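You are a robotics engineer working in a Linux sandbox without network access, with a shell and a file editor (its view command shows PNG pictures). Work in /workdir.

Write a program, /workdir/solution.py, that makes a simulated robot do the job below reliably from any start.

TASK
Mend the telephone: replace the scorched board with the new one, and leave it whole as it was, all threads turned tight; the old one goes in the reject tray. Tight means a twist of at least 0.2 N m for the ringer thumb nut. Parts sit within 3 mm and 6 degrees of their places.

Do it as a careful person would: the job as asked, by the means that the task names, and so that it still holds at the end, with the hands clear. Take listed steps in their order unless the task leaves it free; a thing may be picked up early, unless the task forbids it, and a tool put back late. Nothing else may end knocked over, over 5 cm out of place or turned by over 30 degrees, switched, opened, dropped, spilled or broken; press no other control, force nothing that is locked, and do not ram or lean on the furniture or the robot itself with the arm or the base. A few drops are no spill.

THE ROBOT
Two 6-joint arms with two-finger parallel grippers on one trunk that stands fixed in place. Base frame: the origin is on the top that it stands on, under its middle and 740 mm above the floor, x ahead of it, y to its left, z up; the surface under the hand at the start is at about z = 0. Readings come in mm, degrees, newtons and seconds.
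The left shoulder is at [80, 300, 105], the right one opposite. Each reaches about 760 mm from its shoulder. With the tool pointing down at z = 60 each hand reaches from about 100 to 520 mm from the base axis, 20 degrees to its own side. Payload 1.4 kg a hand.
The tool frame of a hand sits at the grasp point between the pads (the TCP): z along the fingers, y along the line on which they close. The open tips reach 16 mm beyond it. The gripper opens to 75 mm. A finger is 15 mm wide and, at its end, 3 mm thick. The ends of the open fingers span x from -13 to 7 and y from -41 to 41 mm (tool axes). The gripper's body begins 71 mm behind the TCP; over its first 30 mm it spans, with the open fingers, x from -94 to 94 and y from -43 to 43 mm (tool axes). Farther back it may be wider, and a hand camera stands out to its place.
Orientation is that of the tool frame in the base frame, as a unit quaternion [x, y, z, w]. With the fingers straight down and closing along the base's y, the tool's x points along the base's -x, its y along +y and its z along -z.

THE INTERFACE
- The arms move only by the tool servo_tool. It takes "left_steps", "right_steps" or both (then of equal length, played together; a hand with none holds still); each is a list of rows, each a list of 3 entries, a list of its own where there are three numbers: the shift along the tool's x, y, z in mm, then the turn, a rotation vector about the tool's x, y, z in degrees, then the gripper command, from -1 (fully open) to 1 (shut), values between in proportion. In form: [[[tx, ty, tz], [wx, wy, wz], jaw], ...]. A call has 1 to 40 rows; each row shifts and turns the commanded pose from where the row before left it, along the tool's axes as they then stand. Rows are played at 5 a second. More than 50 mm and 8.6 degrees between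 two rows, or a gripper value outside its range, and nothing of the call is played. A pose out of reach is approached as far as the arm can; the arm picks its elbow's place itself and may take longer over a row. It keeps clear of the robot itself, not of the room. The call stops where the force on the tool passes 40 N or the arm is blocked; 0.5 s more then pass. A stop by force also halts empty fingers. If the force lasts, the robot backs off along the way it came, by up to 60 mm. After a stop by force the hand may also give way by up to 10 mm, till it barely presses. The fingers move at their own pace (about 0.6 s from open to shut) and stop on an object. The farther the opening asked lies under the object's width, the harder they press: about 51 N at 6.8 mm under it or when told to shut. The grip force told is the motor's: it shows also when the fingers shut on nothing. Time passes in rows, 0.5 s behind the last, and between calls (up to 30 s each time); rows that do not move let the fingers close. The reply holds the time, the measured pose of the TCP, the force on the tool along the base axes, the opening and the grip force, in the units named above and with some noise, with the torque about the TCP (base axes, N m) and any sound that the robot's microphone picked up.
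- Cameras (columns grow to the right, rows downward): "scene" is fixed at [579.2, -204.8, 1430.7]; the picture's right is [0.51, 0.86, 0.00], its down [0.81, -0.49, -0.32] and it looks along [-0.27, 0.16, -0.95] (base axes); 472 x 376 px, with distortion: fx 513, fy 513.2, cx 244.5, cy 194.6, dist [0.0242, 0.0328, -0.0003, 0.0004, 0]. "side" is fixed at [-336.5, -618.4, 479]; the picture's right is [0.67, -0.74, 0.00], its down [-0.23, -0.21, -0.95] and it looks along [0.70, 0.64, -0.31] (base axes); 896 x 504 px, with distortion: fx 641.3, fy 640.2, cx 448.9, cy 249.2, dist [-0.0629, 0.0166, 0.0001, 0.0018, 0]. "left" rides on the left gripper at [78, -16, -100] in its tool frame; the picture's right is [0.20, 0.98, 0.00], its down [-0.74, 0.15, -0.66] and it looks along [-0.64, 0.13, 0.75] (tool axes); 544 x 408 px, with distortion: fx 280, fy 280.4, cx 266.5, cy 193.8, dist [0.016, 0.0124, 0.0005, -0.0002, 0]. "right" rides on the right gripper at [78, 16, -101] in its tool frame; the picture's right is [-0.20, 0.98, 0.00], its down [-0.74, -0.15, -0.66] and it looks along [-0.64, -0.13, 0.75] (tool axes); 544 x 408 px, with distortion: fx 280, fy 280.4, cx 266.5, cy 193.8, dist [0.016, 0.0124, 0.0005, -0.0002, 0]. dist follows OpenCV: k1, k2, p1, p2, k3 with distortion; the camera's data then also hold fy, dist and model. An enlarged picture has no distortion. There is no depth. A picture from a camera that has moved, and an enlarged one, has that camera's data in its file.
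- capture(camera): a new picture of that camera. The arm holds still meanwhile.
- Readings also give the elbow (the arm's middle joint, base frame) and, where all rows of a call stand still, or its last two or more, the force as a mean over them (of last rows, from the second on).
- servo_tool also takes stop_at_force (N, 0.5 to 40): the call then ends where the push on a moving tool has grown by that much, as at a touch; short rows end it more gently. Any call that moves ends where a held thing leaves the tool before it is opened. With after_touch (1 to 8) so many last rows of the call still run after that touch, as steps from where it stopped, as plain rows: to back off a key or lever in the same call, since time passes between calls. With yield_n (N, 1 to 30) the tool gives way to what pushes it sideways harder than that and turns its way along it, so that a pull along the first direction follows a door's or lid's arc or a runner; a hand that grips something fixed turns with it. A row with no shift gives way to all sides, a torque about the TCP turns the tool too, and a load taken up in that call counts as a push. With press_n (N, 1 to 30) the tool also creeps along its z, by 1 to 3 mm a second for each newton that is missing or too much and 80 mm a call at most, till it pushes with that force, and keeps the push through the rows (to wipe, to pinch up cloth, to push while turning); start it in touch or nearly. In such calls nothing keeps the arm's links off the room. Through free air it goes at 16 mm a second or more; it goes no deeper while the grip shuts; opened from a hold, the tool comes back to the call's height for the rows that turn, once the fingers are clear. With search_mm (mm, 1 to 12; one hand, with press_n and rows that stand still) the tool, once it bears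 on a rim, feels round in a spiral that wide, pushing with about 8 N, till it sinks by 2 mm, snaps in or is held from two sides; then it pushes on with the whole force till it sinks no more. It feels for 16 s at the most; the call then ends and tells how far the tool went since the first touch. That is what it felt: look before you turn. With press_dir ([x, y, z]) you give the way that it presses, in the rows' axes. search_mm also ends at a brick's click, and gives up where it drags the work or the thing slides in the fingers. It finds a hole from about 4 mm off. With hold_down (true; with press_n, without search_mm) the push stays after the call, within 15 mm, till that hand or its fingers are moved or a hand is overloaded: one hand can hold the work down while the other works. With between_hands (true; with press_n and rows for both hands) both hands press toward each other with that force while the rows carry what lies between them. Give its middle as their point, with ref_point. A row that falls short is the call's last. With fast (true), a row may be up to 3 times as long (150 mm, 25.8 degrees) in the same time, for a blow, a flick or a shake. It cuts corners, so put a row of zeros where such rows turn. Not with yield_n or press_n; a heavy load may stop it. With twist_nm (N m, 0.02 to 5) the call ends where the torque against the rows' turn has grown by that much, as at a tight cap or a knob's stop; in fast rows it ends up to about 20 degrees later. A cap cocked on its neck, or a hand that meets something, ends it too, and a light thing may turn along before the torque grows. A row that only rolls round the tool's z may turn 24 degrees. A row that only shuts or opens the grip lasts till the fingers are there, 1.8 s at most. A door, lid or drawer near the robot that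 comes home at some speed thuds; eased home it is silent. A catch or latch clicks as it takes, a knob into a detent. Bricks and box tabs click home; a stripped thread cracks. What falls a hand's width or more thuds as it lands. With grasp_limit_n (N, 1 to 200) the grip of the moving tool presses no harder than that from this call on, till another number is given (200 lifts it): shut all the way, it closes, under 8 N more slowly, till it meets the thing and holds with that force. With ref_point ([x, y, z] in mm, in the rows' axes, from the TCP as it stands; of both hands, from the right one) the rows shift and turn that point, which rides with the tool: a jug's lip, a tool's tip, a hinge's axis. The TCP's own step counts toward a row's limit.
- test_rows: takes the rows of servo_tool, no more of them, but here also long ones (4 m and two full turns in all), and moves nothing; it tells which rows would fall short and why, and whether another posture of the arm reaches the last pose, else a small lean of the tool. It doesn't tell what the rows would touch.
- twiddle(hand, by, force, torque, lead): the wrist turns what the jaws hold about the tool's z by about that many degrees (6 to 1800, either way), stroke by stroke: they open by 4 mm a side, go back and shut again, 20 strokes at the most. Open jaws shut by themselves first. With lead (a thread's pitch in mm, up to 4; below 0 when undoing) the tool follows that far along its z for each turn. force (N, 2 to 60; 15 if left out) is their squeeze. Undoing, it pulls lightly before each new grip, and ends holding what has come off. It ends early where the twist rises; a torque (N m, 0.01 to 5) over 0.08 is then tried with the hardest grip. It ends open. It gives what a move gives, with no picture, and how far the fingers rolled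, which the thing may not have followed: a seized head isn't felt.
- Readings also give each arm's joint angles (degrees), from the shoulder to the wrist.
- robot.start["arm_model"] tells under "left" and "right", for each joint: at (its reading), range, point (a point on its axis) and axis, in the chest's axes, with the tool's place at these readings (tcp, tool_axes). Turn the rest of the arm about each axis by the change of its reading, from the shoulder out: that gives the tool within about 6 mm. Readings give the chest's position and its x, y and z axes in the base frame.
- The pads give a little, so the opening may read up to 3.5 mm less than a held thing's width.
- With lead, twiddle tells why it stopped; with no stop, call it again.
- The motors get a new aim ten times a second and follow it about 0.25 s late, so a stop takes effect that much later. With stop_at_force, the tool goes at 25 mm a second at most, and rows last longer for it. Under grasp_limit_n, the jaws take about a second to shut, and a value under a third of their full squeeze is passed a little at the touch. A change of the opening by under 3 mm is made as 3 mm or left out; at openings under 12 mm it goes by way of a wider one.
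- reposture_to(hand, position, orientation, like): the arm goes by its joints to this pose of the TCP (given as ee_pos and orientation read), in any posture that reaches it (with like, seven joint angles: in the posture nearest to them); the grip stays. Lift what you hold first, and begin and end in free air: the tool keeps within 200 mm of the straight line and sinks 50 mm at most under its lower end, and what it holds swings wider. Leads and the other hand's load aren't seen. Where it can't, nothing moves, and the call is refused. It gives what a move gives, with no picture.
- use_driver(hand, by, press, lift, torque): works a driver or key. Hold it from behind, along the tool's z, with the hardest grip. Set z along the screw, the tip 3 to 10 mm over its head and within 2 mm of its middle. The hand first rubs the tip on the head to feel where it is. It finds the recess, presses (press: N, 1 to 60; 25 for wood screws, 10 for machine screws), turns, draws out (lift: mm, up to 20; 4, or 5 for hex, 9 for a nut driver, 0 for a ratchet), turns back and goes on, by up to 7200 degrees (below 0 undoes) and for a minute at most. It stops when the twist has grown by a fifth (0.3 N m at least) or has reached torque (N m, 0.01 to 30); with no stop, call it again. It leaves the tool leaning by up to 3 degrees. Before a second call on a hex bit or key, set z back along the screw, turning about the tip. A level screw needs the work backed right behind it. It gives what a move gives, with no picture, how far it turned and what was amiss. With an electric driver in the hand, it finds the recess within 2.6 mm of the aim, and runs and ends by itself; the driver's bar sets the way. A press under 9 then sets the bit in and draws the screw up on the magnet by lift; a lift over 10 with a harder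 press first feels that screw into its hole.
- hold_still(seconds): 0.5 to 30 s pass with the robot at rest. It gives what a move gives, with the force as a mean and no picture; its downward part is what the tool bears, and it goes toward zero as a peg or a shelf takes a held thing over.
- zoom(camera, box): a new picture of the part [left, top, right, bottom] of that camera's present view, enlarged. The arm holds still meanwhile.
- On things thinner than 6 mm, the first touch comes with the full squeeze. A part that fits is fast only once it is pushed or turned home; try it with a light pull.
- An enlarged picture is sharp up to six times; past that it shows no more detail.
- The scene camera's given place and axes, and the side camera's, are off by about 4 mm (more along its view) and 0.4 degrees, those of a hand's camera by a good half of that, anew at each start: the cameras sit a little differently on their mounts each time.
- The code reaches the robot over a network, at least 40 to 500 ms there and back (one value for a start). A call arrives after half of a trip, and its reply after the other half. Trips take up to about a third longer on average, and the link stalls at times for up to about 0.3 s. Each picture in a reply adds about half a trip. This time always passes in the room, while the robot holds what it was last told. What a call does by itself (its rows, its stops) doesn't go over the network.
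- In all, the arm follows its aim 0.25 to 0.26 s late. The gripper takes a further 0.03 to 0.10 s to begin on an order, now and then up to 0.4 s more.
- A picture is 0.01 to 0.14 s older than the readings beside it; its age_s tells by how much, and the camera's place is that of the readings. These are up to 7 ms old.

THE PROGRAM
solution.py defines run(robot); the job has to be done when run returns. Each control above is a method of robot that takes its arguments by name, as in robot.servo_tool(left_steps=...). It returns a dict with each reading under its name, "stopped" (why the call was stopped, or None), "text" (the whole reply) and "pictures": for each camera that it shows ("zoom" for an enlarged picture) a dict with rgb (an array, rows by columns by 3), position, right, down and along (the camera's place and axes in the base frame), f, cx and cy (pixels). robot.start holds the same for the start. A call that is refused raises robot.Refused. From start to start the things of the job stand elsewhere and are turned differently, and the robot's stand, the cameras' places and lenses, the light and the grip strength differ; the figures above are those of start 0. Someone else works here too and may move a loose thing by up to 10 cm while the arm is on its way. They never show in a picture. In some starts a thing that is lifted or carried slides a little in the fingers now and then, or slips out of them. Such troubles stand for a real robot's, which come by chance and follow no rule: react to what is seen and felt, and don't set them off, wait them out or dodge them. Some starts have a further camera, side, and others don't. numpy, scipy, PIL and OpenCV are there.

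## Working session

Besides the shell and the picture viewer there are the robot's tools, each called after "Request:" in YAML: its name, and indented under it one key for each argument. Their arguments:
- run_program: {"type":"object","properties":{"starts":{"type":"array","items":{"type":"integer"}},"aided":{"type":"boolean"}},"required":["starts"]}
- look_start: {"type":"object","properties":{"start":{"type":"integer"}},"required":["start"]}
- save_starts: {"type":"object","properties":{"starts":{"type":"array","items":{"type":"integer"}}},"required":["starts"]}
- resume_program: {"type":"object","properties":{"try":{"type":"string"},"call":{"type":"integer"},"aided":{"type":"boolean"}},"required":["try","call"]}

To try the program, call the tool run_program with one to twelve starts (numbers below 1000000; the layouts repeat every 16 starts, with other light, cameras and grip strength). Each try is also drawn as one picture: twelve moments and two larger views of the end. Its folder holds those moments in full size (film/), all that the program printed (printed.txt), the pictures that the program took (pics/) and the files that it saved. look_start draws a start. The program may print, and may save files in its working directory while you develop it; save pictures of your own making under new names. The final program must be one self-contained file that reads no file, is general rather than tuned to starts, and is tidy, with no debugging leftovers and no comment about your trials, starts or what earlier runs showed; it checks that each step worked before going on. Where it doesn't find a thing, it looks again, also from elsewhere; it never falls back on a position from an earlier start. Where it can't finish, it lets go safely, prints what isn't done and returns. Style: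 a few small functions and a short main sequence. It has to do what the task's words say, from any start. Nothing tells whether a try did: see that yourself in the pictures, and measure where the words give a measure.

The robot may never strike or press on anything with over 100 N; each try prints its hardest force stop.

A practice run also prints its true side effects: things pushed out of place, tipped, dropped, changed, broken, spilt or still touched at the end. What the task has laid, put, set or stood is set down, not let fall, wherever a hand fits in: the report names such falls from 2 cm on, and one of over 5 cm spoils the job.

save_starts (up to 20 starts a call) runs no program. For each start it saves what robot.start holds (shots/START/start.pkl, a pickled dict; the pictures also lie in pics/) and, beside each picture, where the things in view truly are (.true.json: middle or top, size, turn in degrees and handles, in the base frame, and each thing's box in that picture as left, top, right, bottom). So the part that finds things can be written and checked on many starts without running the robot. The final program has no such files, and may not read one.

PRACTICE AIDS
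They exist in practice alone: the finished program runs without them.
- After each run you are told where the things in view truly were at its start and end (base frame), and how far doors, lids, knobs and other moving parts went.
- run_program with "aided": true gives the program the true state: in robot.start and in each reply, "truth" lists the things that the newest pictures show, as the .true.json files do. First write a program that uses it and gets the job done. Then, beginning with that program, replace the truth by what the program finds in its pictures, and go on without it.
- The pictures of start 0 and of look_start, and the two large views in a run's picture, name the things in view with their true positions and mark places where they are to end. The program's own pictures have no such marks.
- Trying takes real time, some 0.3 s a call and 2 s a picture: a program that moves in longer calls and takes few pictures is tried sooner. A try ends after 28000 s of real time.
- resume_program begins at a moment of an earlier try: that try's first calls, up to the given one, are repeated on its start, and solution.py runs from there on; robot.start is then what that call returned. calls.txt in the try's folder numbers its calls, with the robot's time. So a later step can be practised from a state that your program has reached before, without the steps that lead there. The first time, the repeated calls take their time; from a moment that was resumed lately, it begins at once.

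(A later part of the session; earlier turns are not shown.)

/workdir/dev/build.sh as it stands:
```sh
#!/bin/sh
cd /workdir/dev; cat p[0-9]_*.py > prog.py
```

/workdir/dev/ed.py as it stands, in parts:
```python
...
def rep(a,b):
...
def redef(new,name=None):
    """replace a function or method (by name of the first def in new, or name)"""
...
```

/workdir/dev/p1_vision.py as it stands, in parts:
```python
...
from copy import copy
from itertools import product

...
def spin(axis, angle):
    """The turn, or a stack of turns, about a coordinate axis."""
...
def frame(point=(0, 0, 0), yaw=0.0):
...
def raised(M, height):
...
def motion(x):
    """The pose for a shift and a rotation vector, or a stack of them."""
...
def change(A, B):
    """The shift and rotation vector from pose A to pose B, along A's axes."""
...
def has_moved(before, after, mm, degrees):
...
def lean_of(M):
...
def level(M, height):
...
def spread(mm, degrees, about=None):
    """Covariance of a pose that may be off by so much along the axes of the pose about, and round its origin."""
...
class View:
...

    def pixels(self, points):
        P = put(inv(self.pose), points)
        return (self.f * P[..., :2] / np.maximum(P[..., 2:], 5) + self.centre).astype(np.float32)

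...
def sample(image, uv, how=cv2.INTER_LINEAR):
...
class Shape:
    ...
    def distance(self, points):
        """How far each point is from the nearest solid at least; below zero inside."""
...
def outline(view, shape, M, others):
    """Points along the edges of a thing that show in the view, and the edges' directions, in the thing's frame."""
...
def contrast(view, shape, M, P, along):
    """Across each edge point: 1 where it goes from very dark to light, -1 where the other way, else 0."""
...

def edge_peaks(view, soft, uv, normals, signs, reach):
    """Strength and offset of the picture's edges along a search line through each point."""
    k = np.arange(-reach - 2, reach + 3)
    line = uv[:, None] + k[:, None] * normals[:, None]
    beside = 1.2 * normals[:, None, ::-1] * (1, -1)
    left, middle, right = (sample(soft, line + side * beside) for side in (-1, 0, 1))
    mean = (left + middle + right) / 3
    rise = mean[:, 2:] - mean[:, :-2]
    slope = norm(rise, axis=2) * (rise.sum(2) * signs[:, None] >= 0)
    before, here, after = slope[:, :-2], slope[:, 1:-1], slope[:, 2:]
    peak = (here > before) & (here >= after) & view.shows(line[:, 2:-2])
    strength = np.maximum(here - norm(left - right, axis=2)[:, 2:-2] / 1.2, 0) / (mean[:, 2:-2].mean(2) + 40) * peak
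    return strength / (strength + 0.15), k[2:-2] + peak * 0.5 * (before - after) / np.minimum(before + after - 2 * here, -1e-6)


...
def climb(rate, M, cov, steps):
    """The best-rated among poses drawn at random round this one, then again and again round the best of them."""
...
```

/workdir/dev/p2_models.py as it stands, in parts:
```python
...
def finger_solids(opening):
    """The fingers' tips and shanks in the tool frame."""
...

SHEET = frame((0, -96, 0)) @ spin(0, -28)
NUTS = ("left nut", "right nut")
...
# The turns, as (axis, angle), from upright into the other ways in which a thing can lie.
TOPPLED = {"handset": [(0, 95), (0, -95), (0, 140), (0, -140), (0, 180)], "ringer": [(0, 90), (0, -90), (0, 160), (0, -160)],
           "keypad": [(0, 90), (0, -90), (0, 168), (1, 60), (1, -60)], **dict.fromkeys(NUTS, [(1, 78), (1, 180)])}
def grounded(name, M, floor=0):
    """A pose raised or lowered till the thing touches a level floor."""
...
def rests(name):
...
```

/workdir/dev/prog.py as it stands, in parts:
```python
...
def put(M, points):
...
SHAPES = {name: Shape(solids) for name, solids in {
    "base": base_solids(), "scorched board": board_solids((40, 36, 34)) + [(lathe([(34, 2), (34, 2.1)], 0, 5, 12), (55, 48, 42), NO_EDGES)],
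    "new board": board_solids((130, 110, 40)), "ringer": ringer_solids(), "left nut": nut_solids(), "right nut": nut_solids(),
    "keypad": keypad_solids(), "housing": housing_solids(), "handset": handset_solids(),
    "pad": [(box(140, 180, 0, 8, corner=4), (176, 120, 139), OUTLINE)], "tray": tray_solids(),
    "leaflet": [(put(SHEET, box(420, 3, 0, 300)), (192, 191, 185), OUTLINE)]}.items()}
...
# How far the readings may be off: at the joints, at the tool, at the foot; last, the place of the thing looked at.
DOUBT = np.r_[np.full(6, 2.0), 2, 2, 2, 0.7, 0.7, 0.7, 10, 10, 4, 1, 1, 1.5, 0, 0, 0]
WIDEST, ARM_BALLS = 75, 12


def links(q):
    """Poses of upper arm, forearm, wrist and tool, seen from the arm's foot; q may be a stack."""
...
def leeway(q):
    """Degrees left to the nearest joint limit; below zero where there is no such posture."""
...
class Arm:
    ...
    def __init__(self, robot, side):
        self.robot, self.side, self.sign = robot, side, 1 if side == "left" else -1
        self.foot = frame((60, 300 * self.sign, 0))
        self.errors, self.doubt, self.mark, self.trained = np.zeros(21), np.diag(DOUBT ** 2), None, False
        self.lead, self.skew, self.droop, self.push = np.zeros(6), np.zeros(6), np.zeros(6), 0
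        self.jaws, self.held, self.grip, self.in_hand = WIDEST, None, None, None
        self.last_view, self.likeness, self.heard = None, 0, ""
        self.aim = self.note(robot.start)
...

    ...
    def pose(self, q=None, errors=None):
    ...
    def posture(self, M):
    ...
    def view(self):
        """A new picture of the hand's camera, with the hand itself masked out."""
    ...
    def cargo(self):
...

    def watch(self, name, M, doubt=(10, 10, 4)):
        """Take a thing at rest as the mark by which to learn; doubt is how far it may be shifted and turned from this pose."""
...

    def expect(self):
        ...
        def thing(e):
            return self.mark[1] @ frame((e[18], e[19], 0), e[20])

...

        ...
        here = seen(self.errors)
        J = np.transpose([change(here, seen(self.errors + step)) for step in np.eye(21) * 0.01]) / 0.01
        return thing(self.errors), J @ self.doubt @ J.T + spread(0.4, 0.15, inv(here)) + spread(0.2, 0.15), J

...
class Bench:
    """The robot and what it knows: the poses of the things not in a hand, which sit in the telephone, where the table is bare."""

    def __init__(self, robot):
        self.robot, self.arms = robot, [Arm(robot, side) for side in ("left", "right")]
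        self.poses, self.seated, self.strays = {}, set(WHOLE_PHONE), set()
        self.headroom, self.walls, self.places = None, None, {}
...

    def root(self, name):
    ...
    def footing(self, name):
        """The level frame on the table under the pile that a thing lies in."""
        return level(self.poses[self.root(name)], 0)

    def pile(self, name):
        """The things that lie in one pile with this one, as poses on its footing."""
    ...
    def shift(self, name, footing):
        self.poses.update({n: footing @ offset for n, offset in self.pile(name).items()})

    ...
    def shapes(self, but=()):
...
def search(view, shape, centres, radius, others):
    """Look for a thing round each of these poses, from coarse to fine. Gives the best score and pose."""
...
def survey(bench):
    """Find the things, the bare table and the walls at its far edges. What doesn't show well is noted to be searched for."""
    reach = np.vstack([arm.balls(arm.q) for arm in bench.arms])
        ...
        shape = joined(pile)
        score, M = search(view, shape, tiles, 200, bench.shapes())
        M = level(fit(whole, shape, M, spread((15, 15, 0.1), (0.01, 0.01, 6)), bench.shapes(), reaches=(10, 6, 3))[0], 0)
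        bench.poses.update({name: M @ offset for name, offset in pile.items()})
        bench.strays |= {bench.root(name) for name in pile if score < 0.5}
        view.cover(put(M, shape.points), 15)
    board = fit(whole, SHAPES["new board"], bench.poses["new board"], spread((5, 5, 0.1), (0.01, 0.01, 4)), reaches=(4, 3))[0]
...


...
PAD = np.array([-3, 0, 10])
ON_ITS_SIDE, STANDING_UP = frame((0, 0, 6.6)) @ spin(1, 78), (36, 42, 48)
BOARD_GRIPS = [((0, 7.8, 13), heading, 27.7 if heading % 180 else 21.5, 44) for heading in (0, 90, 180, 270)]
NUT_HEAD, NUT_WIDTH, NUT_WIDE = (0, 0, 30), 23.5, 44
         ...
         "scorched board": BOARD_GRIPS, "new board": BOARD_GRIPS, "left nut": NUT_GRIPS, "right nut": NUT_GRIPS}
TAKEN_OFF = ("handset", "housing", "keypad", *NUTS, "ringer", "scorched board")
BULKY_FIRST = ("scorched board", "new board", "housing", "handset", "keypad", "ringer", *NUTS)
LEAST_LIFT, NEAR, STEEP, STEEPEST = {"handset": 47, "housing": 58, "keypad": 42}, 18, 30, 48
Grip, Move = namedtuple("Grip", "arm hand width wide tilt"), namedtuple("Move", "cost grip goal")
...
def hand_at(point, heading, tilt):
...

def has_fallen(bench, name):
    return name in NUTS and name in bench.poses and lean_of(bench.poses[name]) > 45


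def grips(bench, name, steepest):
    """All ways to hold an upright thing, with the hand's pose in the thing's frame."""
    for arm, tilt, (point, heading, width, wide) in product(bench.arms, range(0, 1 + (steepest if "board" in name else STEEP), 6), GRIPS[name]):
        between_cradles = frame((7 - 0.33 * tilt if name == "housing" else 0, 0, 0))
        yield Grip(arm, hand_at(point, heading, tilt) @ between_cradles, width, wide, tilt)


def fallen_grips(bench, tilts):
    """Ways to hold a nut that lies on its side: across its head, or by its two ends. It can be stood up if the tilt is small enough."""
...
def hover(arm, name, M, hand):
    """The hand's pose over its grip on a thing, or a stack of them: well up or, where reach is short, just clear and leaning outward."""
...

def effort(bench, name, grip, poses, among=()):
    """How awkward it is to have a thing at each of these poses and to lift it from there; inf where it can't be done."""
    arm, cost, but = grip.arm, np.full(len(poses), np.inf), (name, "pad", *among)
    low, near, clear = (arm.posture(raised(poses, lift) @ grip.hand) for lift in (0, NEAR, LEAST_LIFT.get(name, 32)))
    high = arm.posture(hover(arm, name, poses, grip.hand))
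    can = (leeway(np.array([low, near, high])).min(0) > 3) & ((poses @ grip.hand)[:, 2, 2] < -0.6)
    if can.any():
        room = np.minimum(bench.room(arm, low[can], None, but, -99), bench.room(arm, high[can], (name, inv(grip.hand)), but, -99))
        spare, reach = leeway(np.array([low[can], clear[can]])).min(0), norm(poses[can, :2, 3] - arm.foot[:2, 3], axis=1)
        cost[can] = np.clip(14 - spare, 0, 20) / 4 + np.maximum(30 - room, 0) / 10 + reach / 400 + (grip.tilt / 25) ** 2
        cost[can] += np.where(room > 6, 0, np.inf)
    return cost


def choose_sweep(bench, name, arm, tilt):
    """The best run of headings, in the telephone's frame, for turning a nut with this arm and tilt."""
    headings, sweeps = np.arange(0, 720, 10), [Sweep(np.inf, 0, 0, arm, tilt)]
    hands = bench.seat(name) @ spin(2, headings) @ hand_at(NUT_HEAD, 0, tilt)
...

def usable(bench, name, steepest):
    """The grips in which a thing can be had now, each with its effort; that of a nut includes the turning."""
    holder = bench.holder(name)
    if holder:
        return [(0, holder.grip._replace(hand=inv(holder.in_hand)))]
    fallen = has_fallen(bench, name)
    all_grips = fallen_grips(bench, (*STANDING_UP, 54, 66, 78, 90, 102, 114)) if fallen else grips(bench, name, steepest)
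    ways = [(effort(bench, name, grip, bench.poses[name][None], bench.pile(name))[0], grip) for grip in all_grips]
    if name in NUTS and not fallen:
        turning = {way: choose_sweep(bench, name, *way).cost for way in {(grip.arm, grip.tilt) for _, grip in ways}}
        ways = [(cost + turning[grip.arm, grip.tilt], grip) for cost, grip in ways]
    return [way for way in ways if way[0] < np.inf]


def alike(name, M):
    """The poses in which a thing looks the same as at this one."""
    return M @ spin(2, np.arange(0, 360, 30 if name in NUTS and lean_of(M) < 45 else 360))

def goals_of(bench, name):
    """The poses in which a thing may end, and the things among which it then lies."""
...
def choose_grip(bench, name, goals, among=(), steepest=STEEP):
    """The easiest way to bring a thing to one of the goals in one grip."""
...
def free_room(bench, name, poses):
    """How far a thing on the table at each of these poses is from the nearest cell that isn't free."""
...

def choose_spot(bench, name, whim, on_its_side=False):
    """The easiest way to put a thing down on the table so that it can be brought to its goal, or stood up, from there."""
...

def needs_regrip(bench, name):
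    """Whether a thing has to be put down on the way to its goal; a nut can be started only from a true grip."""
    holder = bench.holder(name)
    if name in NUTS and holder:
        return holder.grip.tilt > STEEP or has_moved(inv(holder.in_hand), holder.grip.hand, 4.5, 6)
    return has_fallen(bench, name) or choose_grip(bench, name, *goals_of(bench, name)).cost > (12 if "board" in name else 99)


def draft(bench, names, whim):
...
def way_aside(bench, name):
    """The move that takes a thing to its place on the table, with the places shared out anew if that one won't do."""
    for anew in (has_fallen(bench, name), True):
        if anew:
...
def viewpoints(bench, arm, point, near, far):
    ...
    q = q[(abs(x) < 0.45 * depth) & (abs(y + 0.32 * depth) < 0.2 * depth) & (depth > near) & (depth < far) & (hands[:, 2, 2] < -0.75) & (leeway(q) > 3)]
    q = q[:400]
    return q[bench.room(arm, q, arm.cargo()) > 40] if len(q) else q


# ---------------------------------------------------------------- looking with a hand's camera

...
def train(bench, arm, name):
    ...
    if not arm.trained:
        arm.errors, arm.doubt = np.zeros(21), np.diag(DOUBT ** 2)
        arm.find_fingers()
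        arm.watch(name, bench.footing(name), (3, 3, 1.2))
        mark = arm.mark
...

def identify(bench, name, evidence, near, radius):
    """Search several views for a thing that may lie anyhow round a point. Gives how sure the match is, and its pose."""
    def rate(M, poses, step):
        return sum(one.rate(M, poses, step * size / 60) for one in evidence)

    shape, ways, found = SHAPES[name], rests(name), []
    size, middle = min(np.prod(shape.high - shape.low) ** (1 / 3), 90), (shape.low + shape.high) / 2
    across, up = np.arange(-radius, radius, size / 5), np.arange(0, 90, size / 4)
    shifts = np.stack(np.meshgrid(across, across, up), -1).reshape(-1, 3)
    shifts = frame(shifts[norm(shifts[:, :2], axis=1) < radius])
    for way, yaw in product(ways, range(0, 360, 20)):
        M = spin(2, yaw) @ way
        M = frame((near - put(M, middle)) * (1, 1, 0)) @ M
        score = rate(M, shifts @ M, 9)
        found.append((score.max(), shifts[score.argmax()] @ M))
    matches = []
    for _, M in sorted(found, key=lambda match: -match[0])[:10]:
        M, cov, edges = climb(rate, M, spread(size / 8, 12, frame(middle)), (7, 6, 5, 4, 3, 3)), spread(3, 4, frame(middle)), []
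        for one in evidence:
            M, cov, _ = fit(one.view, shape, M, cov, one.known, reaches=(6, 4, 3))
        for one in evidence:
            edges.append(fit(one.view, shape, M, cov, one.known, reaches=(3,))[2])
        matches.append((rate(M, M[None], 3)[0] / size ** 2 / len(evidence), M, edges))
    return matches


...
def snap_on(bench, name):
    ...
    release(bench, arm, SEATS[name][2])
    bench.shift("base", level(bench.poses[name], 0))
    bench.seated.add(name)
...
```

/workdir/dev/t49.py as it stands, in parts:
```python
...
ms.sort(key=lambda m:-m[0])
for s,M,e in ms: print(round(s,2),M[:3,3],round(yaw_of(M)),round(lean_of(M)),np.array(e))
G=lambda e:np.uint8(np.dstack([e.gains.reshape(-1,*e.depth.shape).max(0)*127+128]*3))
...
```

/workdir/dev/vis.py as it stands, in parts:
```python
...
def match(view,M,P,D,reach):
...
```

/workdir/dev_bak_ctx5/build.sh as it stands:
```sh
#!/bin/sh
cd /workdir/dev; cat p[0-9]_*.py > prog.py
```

View /tmp/a.png

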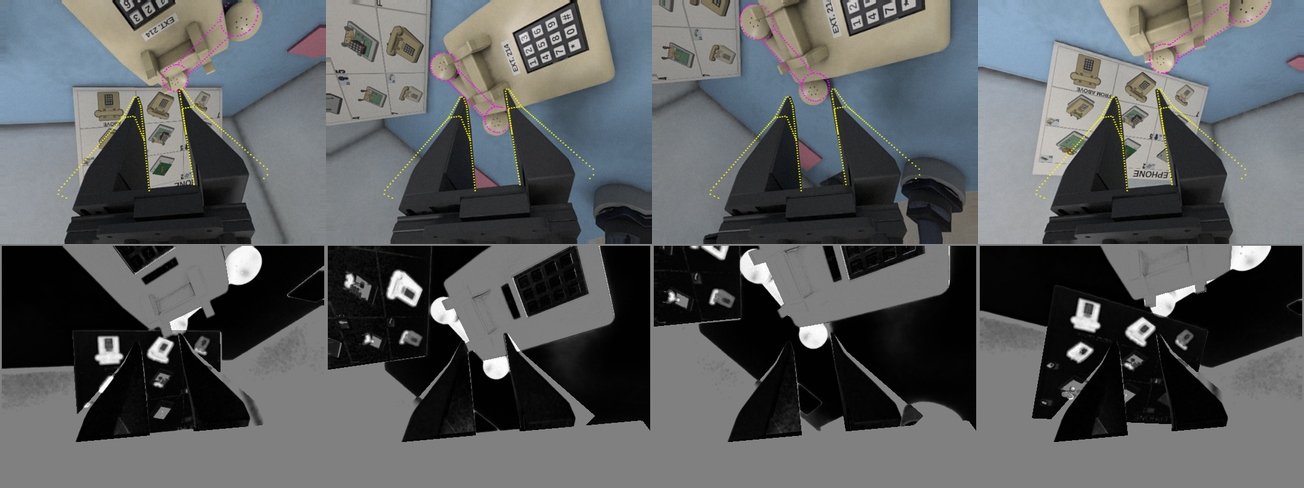

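```bash
cd /workdir/dev; cat > e5.py <<'E'
from ed import *
redef('''
def edge_clues(view, shape, M, others, reach):
    """The picture's edges near each edge point of a thing, and how a change of its pose would move that point across them."""
    P, along = outline(view, shape, M, others)
    if not len(P):
        return np.zeros((0, 2 * reach + 1)), np.zeros((0, 2 * reach + 1)), np.zeros((0, 6))
    uv, seen = view.pixels(put(M, P)), inv(view.pose) @ M
    normals = (view.pixels(put(M, P + 0.3 * along)) - uv)[:, ::-1] * (1, -1)
    normals /= norm(normals, axis=1)[:, None] + 1e-9
    C = put(seen, P)
    pull = (np.c_[normals, -(normals * C[:, :2]).sum(1) / C[:, 2]] * view.f / C[:, 2:]) @ seen[:3, :3]
    return *edge_peaks(view, uv, normals, contrast(view, shape, M, P, along), reach), np.c_[pull, np.radians(np.cross(P, pull))]


def fit_views(views, shape, expected, cov, start, reaches):
    """Move a thing's model onto the edges in views, given as (view, others). Gives the pose, its covariance and how well they agree."""
    M, prior = start, inv(cov)
    for reach in reaches:
        strength, offset, J = map(np.vstack, zip(*(edge_clues(view, shape, M, others, reach) for view, others in views)))
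        if len(J) < 20:
            return expected, cov, 0.0
        x, off = np.zeros(6), change(expected, M)
        for sigma in np.geomspace(reach * 0.7, max(reach * 0.25, 0.8), 6):
            votes = strength * np.exp(-0.5 * ((offset - (J @ x)[:, None]) / sigma) ** 2)
            weight, wanted = votes.max(1), offset[np.arange(len(J)), votes.argmax(1)]
            H = (J.T * weight) @ J / 4 + prior
            x = np.linalg.solve(H, J.T @ (weight * wanted) / 4 - prior @ off)
        M = M @ motion(x)
    return M, inv(H), float(weight.mean())


def fit(view, shape, expected, cov, others=(), start=None, reaches=(12, 6, 3)):
    return fit_views([(view, others)], shape, expected, cov, expected if start is None else start, reaches)
''','fit')
rep('def edge_peaks(view, soft, uv, normals, signs, reach):','def edge_peaks(view, uv, normals, signs, reach):')
rep('sample(soft, line + side * beside)','sample(view.soft, line + side * beside)')
rep('''    def pixels(self, points):''','''    @cached_property
    def soft(self):
        return cv2.GaussianBlur(self.rgb.astype(np.float32), (0, 0), 0.7)

    def pixels(self, points):''')
rep('from itertools import product','from functools import cached_property\nfrom itertools import product')
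redef('''
def identify(bench, name, evidence, near, radius):
    """Search several views for a thing that may lie anyhow round a point. Gives how sure the match is, and its pose."""
    def rate(M, poses, step):
        return sum(one.rate(M, poses, step * size / 60) for one in evidence)

    def judged(M):
        M, _, edges = fit_views([(one.view, one.known) for one in evidence], shape, M, loose, M, (10, 6, 4, 3))
        return rate(M, M[None], 3)[0] / size ** 2 / len(evidence), edges, M

    shape, found = SHAPES[name], []
    size, middle = min(np.prod(shape.high - shape.low) ** (1 / 3), 90), (shape.low + shape.high) / 2
    across, up, loose = np.arange(-radius, radius, size / 5), np.arange(0, 90, size / 4), spread(size / 8, 12, frame(middle))
    shifts = np.stack(np.meshgrid(across, across, up), -1).reshape(-1, 3)
    shifts = frame(shifts[norm(shifts[:, :2], axis=1) < radius])
    for way, yaw in product(rests(name), range(0, 360, 20)):
        M = spin(2, yaw) @ way
        M = frame((near - put(M, middle)) * (1, 1, 0)) @ M
        score = rate(M, shifts @ M, 9)
        found.append((score.max(), shifts[score.argmax()] @ M))
    matches = [judged(climb(rate, M, loose, (7, 6, 5, 5, 4, 4, 3, 3))) for _, M in sorted(found, key=lambda match: -match[0])[:10]]
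    for draw in bench.chance.multivariate_normal(np.zeros(6), loose, 40):
        matches.append(judged(max(matches, key=lambda match: match[0] * match[1])[2] @ motion(draw * (0.5, 0.5, 0.5, 1, 1, 1))))
    return matches
''')
E
python e5.py; sh build.sh; sed -i 's/^ms.sort.*/print([round(m[0]*m[1],2) for m in ms]); ms.sort(key=lambda m:-m[0]*m[1]); ms=[(s,M,e) for s,e,M in ms]/; s/np.array(e))/round(e,2))/' t49.py;  python t49.py 037_start22 handset 907 1 0 1 2 3 | head -5; python t49.py 037_start22 handset 907 1 0 1 | head -5; python t49.py 037_start16 ringer 358 0 -1 | head -5
```

```text
3.9520299434661865 [452.8   -8.06 143.71]
[np.float64(0.07), np.float64(0.25), np.float64(0.25), np.float64(0.06), np.float64(0.25), np.float64(0.04), np.float64(0.14), np.float64(0.25), np.float64(0.05), np.float64(0.05), np.float64(0.04), np.float64(0.25), np.float64(0.25), np.float64(-0.0), np.float64(0.25), np.float64(0.25), np.float64(0.18), np.float64(-0.01), np.float64(0.24), np.float64(0.25), np.float64(0.25), np.float64(0.25), np.float64(0.04), np.float64(0.14), np.float64(0.02), np.float64(0.18), np.float64(0.12), np.float64(0.09), np.float64(0.25), np.float64(0.25), np.float64(0.25), np.float64(0.25), np.float64(0.01), np.float64(0.25), np.float64(0.09), np.float64(0.06), np.float64(0.05), np.float64(0.25), np.float64(0.25), np.float64(0.01), np.float64(0.1), np.float64(0.25), np.float64(0.1), np.float64(-0.0), np.float64(0.25), np.float64(0.03), np.float64(0.25), np.float64(0.25), np.float64(0.0), np.float64(0.25)]
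0.63 [372.57 -35.4   43.41] -16 142 0.41
0.62 [372.65 -35.34  43.39] -16 142 0.41
0.63 [372.68 -35.38  43.42] -16 142 0.41
1.9481563568115234 [452.8   -8.06 143.71]
[np.float64(0.1), np.float64(0.06), np.float64(0.07), np.float64(0.03), np.float64(0.06), np.float64(0.05), np.float64(0.29), np.float64(0.04), np.float64(0.09), np.float64(0.16), np.float64(0.05), np.float64(0.11), np.float64(0.23), np.float64(-0.01), np.float64(0.29), np.float64(0.23), np.float64(0.29), np.float64(-0.03), np.float64(0.01), np.float64(0.17), np.float64(0.21), np.float64(0.23), np.float64(0.04), np.float64(0.3), np.float64(-0.02), np.float64(0.22), np.float64(0.02), np.float64(0.3), np.float64(0.29), np.float64(0.23), np.float64(0.29), np.float64(0.29), np.float64(-0.0), np.float64(0.3), np.float64(0.11), np.float64(0.28), np.float64(-0.01), np.float64(0.3), np.float64(0.29), np.float64(0.23), np.float64(0.03), np.float64(0.29), np.float64(0.29), np.float64(-0.03), np.float64(0.09), np.float64(-0.02), np.float64(0.29), np.float64(0.23), np.float64(-0.0), np.float64(0.28)]
0.65 [372.91 -34.9   43.06] 163 142 0.47
0.65 [372.85 -35.15  43.25] 163 142 0.45
0.65 [372.81 -34.84  43.07] 163 142 0.45
1.0177249908447266 [341.34  72.3   39.79]
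[np.float64(0.32), np.float64(0.1), np.float64(0.11), np.float64(0.05), np.float64(0.08), np.float64(0.09), np.float64(0.09), np.float64(0.11), np.float64(0.11), np.float64(-0.03), np.float64(0.26), np.float64(0.34), np.float64(0.08), np.float64(0.33), np.float64(0.16), np.float64(0.16), np.float64(0.19), np.float64(0.08), np.float64(0.15), np.float64(0.17), np.float64(0.23), np.float64(0.28), np.float64(0.33), np.float64(0.14), np.float64(0.13), np.float64(0.08), np.float64(0.2), np.float64(0.16), np.float64(0.06), np.float64(0.14), np.float64(0.16), np.float64(0.13), np.float64(0.11), np.float64(0.33), np.float64(0.04), np.float64(0.05), np.float64(0.04), np.float64(0.15), np.float64(0.34), np.float64(0.22), np.float64(0.15), np.float64(0.14), np.float64(0.16), np.float64(0.06), np.float64(0.18), np.float64(0.31), np.float64(0.08), np.float64(0.27), np.float64(0.25), np.float64(0.07)]
0.66 [340.44  71.64  17.3 ] 89 3 0.51
0.67 [338.94  72.63  18.83] 90 2 0.51
0.66 [341.93  70.79  15.59] 90 1 0.5
```

```bash
cd /workdir/dev; cat > e6.py <<'E'
from ed import *
# ---- arm
rep("10, 10, 4, 1, 1, 1.5, 0, 0, 0]","10, 10, 4, 1, 1, 1.5, np.zeros(6)]")
rep("WIDEST, ARM_BALLS = 75, 12\n","WIDEST, ARM_BALLS, FINGER_BALLS = 75, 12, 12\n")
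rep("self.errors, self.doubt, self.mark, self.trained = np.zeros(21), np.diag(DOUBT ** 2), None, False","self.errors, self.doubt, self.mark, self.trained = 0 * DOUBT, np.diag(DOUBT ** 2), None, False")
rep("arm.errors, arm.doubt = np.zeros(21), np.diag(DOUBT ** 2)","arm.errors, arm.doubt = 0 * DOUBT, np.diag(DOUBT ** 2)")
rep("np.eye(21) * 0.01","np.eye(len(DOUBT)) * 0.01")
rep("self.mark[1] @ frame((e[18], e[19], 0), e[20])","self.mark[1] @ motion(e[18:])")
rep("def watch(self, name, M, doubt=(10, 10, 4)):","def watch(self, name, M, doubt):")
rep("(3, 3, 1.2))","(3, 3, 0, 0, 0, 1.2))")
redef('''
    def hand_balls(self, opening):
        """Balls (x, y, z, radius) that cover the hand, in the tool frame, the fingers last."""
        balls = [np.linspace((-44, 0, -160, 42), (-44, 0, -125, 42), 2), np.linspace((10, 0, -125, 14), (78, -16 * self.sign, -105, 24), 4)]
        balls += [np.linspace((-70, s * 20, -92, 28), (-15, s * 20, -92, 28), 3) for s in (-1, 1)]
        balls += [[(-72, s * (opening / 2 + 10), -66, 24)] for s in (-1, 1)]
        return np.vstack(balls + [np.linspace((-1, s * (opening / 2 + 2), 11, 6), (-27, s * (opening / 2 + 8), -58, 28), 6) for s in (-1, 1)])

    def balls(self, q):
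        """Balls that cover the moving links, the hand last, for a posture or a stack of them."""
        parts = [np.linspace((0, 0, 130, 48), (0, 0, 264, 56), 3), np.linspace((0, 0, 55, 60), (245, 0, 60, 44), 6),
                 np.array([(0, 0, 0, 46), (0, 0, 74, 46), (-62, 0, 70, 44)]), self.hand_balls(self.jaws)]
        poses = [self.foot @ motion(self.errors[12:18]) @ M for M in links(q + self.errors[:6])]
        return np.concatenate([np.concatenate([put(M, B[:, :3]), B[:, 3:] + np.zeros(M.shape[:-2] + (1, 1))], -1) for M, B in zip(poses, parts)], -2)
''','balls')
rep('''SHEET = frame((0, -96, 0))''','''def finger_points(opening):
    rings = np.array([np.linspace(corners[:4], corners[4:], 6) for corners, _, _ in finger_solids(opening)])
    return np.linspace(rings[:, :, [0, 3]], rings[:, :, [1, 2]], 6).reshape(-1, 3)


SHEET = frame((0, -96, 0))''')
rep('''"handset": [(0, 95), (0, -95), (0, 140), (0, -140), (0, 180)]''','''"handset": [(0, 95), (0, -95), (0, 142), (0, -142), (0, 180)]''')
# ---- bench
rep("self.poses, self.seated, self.strays = {}, set(WHOLE_PHONE), set()","self.poses, self.seated, self.strays, self.askew = {}, set(WHOLE_PHONE), set(), set()")
rep('''    """The robot and what it knows: the poses of the things not in a hand, which sit in the telephone, where the table is bare."""''',
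'''    """The robot and what it knows: the poses of the things not in a hand, and where the table is bare.

    A thing is seated if it sits in the telephone, a stray if it has to be searched for, and askew if it may not lie flat.
    """''')
rep('''        """The level frame on the table under the pile that a thing lies in."""
        return level(self.poses[self.root(name)], 0)''','''        """The level frame on the table under the pile that a thing lies in; for a thing that is askew, its own frame."""
        return self.poses[name] if name in self.askew else level(self.poses[self.root(name)], 0)''')
rep('''        self.poses.update({n: footing @ offset for n, offset in self.pile(name).items()})''','''        footing = footing if name in self.askew else level(footing, 0)
        self.poses.update({n: footing @ offset for n, offset in self.pile(name).items()})''')
rep('''        score, M = search(view, shape, tiles, 200, bench.shapes())
''','''        M = search(view, shape, tiles, 200, bench.shapes())[1]
''')
rep('''        bench.strays |= {bench.root(name) for name in pile if score < 0.5}
''','')
rep(" What doesn't show well is noted to be searched for.","")
rep('bench.shift("base", level(bench.poses[name], 0))','bench.shift("base", bench.poses[name])')
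# ---- plan
rep("ON_ITS_SIDE, STANDING_UP = frame((0, 0, 6.6)) @ spin(1, 78), (36, 42, 48)\n","")
rep('''TAKEN_OFF = (''','''# Further pinches for a thing that has toppled: the pads' frame, whose y they close along, the width and the opening.
PINCHES = {"handset": [(frame((0, 0, 37)) @ spin(0, 90), 21.5, 34)] + [(frame((x, 0, 9), 90), 56, 70) for x in (-79, 79)],
           "ringer": [(frame((x, 0, 11.5)) @ spin(0, 90), 23, 36) for x in (-22.4, 22.4)],
           **dict.fromkeys(NUTS, [(frame((-3, 0, 17.5)) @ spin(0, 90), 35, 55)])}
TAKEN_OFF = (''')
rep('''LEAST_LIFT, NEAR, STEEP, STEEPEST = {"handset": 47, "housing": 58, "keypad": 42}, 18, 30, 48''','''LEAST_LIFT, NEAR, STEEP, STEEPEST, ODD = {"handset": 47, "housing": 58, "keypad": 42}, 18, 30, 48, 99''')
redef('','has_fallen')
redef('''
def grips(bench, name, steepest):
    """The usual ways to hold a thing, with the hand's pose in the thing's frame."""
    tilts = range(-18 if name == "keypad" else 0, 1 + (steepest if "board" in name else STEEP), 6)
    for arm, tilt, (point, heading, width, wide) in product(bench.arms, tilts, GRIPS[name]):
        between_cradles = frame((7 - 0.33 * tilt if name == "housing" else 0, 0, 0))
        yield Grip(arm, hand_at(point, heading, tilt) @ between_cradles, width, wide, tilt)
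''')
redef('''
def odd_grips(bench, name, M):
    """Ways to pinch a thing at this pose from any side, where the fingers fit round it."""
    pinches = [(frame(point, heading), width, wide) for point, heading, width, wide in GRIPS[name] if heading < 180] + PINCHES.get(name, [])
    for arm, (pads, width, wide), heading, tilt in product(bench.arms, pinches, (0, 180), range(0, 360, 9)):
        grip = Grip(arm, pads @ hand_at((0, 0, 0), heading, tilt), width, wide, ODD)
        if off_table(grip, M) and SHAPES[name].distance(put(drawn_back(grip, np.arange(0, 25, 6)), finger_points(wide))).min() > 2:
            yield grip


def drawn_back(grip, distance):
    """The hand's pose on its way into a grip: from above as the thing stands or, for an odd grip, along the fingers."""
    return grip.hand @ frame(np.multiply.outer(distance, (0, 0, -1.6) if grip.tilt == ODD else grip.hand[2, :3]))


def off_table(grip, M):
    """Whether the open hand keeps clear of the table in its grip on a thing at this pose."""
    hand, balls = M @ grip.hand, grip.arm.hand_balls(grip.wide)[:-FINGER_BALLS]
    return hand[2, 2] < -0.35 and (put(hand, balls[:, :3])[:, 2] - balls[:, 3]).min() > 4 and put(hand, finger_points(grip.wide))[:, 2].min() > 1


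def squeeze_room(bench, name, grip):
    """The least gap between the arm and the things close round this one, on the way into a grip and while the jaws shut."""
    arm, M = grip.arm, bench.poses[name]
    way_in = np.array([*M @ drawn_back(grip, np.arange(0, 25, 8)), raised(M, 40) @ grip.hand, raised(M, 58) @ grip.hand])
    fingers = np.vstack([*put(way_in, finger_points(grip.wide)), put(way_in[0], finger_points(grip.width))])
    balls = np.vstack([np.pad(fingers, ((0, 0), (0, 1))), arm.balls(arm.posture(way_in[0]))[:-FINGER_BALLS] + (0, 0, 0, 3)])
    return min((shape.distance(put(inv(N), balls[:, :3])) - balls[:, 3]).min() if gap(balls, N, shape.low, shape.high) < 9 else 9
               for shape, N in bench.shapes([name]))
''','fallen_grips')
redef('''
def effort(bench, name, grip, poses, among=()):
    """How awkward it is to have a thing at each of these poses, all in one attitude, and to lift it; inf where it can't be done."""
    arm, cost, but = grip.arm, np.full(len(poses), np.inf), (name, "pad", *among)
    if not len(poses) or not off_table(grip, poses[0]):
        return cost
    low, near = arm.posture(poses @ grip.hand), arm.posture(poses @ drawn_back(grip, NEAR))
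    clear, high = arm.posture(raised(poses, LEAST_LIFT.get(name, 32)) @ grip.hand), arm.posture(hover(arm, name, poses, grip.hand))
    can = leeway(np.array([low, near, high])).min(0) > 3
    if can.any():
        room = np.minimum(bench.room(arm, low[can], None, but, -99), bench.room(arm, high[can], (name, inv(grip.hand)), but, -99))
        spare, reach = leeway(np.array([low[can], clear[can]])).min(0), norm(poses[can, :2, 3] - arm.foot[:2, 3], axis=1)
        lean = 180 - lean_of(poses[0] @ grip.hand)
        cost[can] = np.clip(14 - spare, 0, 20) / 4 + np.maximum(30 - room, 0) / 10 + reach / 400 + (lean / 25) ** 2
        cost[can] += np.where(room > 6, 0, np.inf)
    return cost
''')
redef('''
def usable(bench, name, steepest):
    """The grips in which a thing can be had now, each with its effort; that of a nut includes the turning."""
    holder = bench.holder(name)
    if holder:
        return [(0, holder.grip._replace(hand=inv(holder.in_hand)))]
    M, askew = bench.poses[name], name in bench.askew
    ways = [*grips(bench, name, steepest), *(odd_grips(bench, name, M) if askew and steepest > STEEP else ())]
    ways = [(effort(bench, name, grip, M[None], set(bench.poses) if askew else bench.pile(name))[0], grip) for grip in ways]
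    if askew:
        ways = [(cost + (grip.tilt == ODD), grip, squeeze_room(bench, name, grip)) for cost, grip in ways if cost < np.inf]
        ways = [(cost + max(6 - room, 0), grip) for cost, grip, room in ways if room > 0.5]
    elif name in NUTS:
        turning = {way: choose_sweep(bench, name, *way).cost for way in {(grip.arm, grip.tilt) for _, grip in ways}}
        ways = [(cost + turning[grip.arm, grip.tilt], grip) for cost, grip in ways]
    return [way for way in ways if way[0] < np.inf]
''')
rep("np.arange(0, 360, 30 if name in NUTS and lean_of(M) < 45 else 360)","np.arange(0, 360, 30 if name in NUTS and lean_of(M) < 1 else 360)")
redef('''
def ways_to_stand(name):
    """The attitudes, best first, in which a thing can be let go on the table so that it ends upright."""
    leans = [] if name in NUTS else [spin(axis, side * angle) for angle, axis, side in product((12, 24, 36), (0, 1), (1, -1))]
    middle = (SHAPES[name].low + SHAPES[name].high) / 2
    return sorted((grounded(name, M) for M in [np.eye(4), *leans]), key=lambda M: put(M, middle)[2])


def spot_for(bench, name, attitude, bringers, whim):
    """The easiest way to let a thing go on the table in this attitude, such that it can be stood up, or brought to its goal, from there."""
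    near = GRID[(bench.headroom > 0) & (norm(GRID - bench.poses["base"][:3, 3], axis=2) < 700)]
    spots = frame(bench.chance.choice(near, 30000) + bench.chance.uniform(-5, 5, (30000, 3)) * (1, 1, 0), bench.chance.uniform(0, 360, 30000))
    room = free_room(bench, name, spots @ attitude)
    cost = np.maximum(25 + 0.4 * SHAPES[name].high[2] - room, 0) / 12 + norm(spots[:, :3, 3] - bench.poses["base"][:3, 3], axis=1) / 300
    spots, cost = spots[room > 12][:600], cost[room > 12][:600]
    if lean_of(attitude) < 45:
        rest, takers = np.eye(4), [(effort(bench, name, grip, *goals_of(bench, name)).min(), grip) for grip in grips(bench, name, STEEP)]
    else:
        rest, takers = attitude, [(0, grip) for grip in odd_grips(bench, name, attitude) if any(off_table(grip, M) for M in ways_to_stand(name))]
    there, back = (np.reshape([first + effort(bench, name, grip, poses) for first, grip in ways if first < np.inf], (-1, max(len(spots), 1)))
                   for ways, poses in ((bringers, spots @ attitude), (takers, spots @ rest)))
    cost = cost + there.min(0, initial=np.inf) + back.min(0, initial=np.inf) + whim * bench.chance.random(len(spots))
    if not np.isfinite(cost).any():
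        return Move(np.inf, None, None)
    return Move(cost.min(), bringers[there[:, cost.argmin()].argmin()][1], spots[cost.argmin()] @ attitude)


def choose_spot(bench, name, whim):
    """The easiest way to put a thing down: upright or, after a fall, as nearly so as the hand can."""
    bringers, best = usable(bench, name, STEEPEST), Move(np.inf, None, None)
    odd = any(grip.tilt == ODD for _, grip in bringers)
    for rank, attitude in enumerate(ways_to_stand(name) + rests(name)[1:] if odd else [np.eye(4)]):
        able = [(cost + rank + 20 * (lean_of(attitude) > 45), grip) for cost, grip in bringers if off_table(grip, attitude)]
        if able and min(cost for cost, _ in able) < best.cost:
            best = min(best, spot_for(bench, name, attitude, able, whim), key=lambda move: move.cost)
    return best
''','choose_spot')
redef('''
def needs_regrip(bench, name):
    """Whether a thing has to be put down on the way to its goal; a nut can be started only from a true grip."""
    holder = bench.holder(name)
    if holder and (holder.grip.tilt > STEEP or name in NUTS and has_moved(inv(holder.in_hand), holder.grip.hand, 4.5, 6)):
        return True
    return name in NUTS and name in bench.askew or choose_grip(bench, name, *goals_of(bench, name)).cost > (12 if "board" in name else 99)
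''')
rep("for anew in (has_fallen(bench, name), True):","for anew in (name in bench.askew, True):")
rep('''    q = q[:400]
    return q[bench.room(arm, q, arm.cargo()) > 40] if len(q) else q''','''    q = q[:400]
    if not len(q):
        return q
    q, eyes = q[bench.room(arm, q, arm.cargo()) > 40], (arm.pose(q) @ arm.mount)[bench.room(arm, q, arm.cargo()) > 40, :3, 3]
    return q''')
E
python e6.py; grep -n "has_fallen\|ON_ITS\|at_rest\|floor_under\|lying" p*.py | grep -v "^prog"
```

```text
p6_skills.py:37:    if root in NUTS and not has_fallen(bench, root):
p6_skills.py:132:def lying(name):
p6_skills.py:134:    return [np.eye(4)] + [ON_ITS_SIDE] * (name in NUTS)
p6_skills.py:137:def at_rest(name, M, floor):
p6_skills.py:140:        return level(M @ spin(1, -90), floor) @ ON_ITS_SIDE
p6_skills.py:144:def floor_under(bench, name, M):
p6_skills.py:180:    piles = [pile] if name == "base" else [{name: M} for M in lying(name)]
p6_skills.py:284:    bench.poses[arm.held] = at_rest(arm.held, arm.load(), floor)
p6_skills.py:303:    release(bench, arm, goal[2, 3] - ON_ITS_SIDE[2, 3] * (lean_of(goal) > 45))
```

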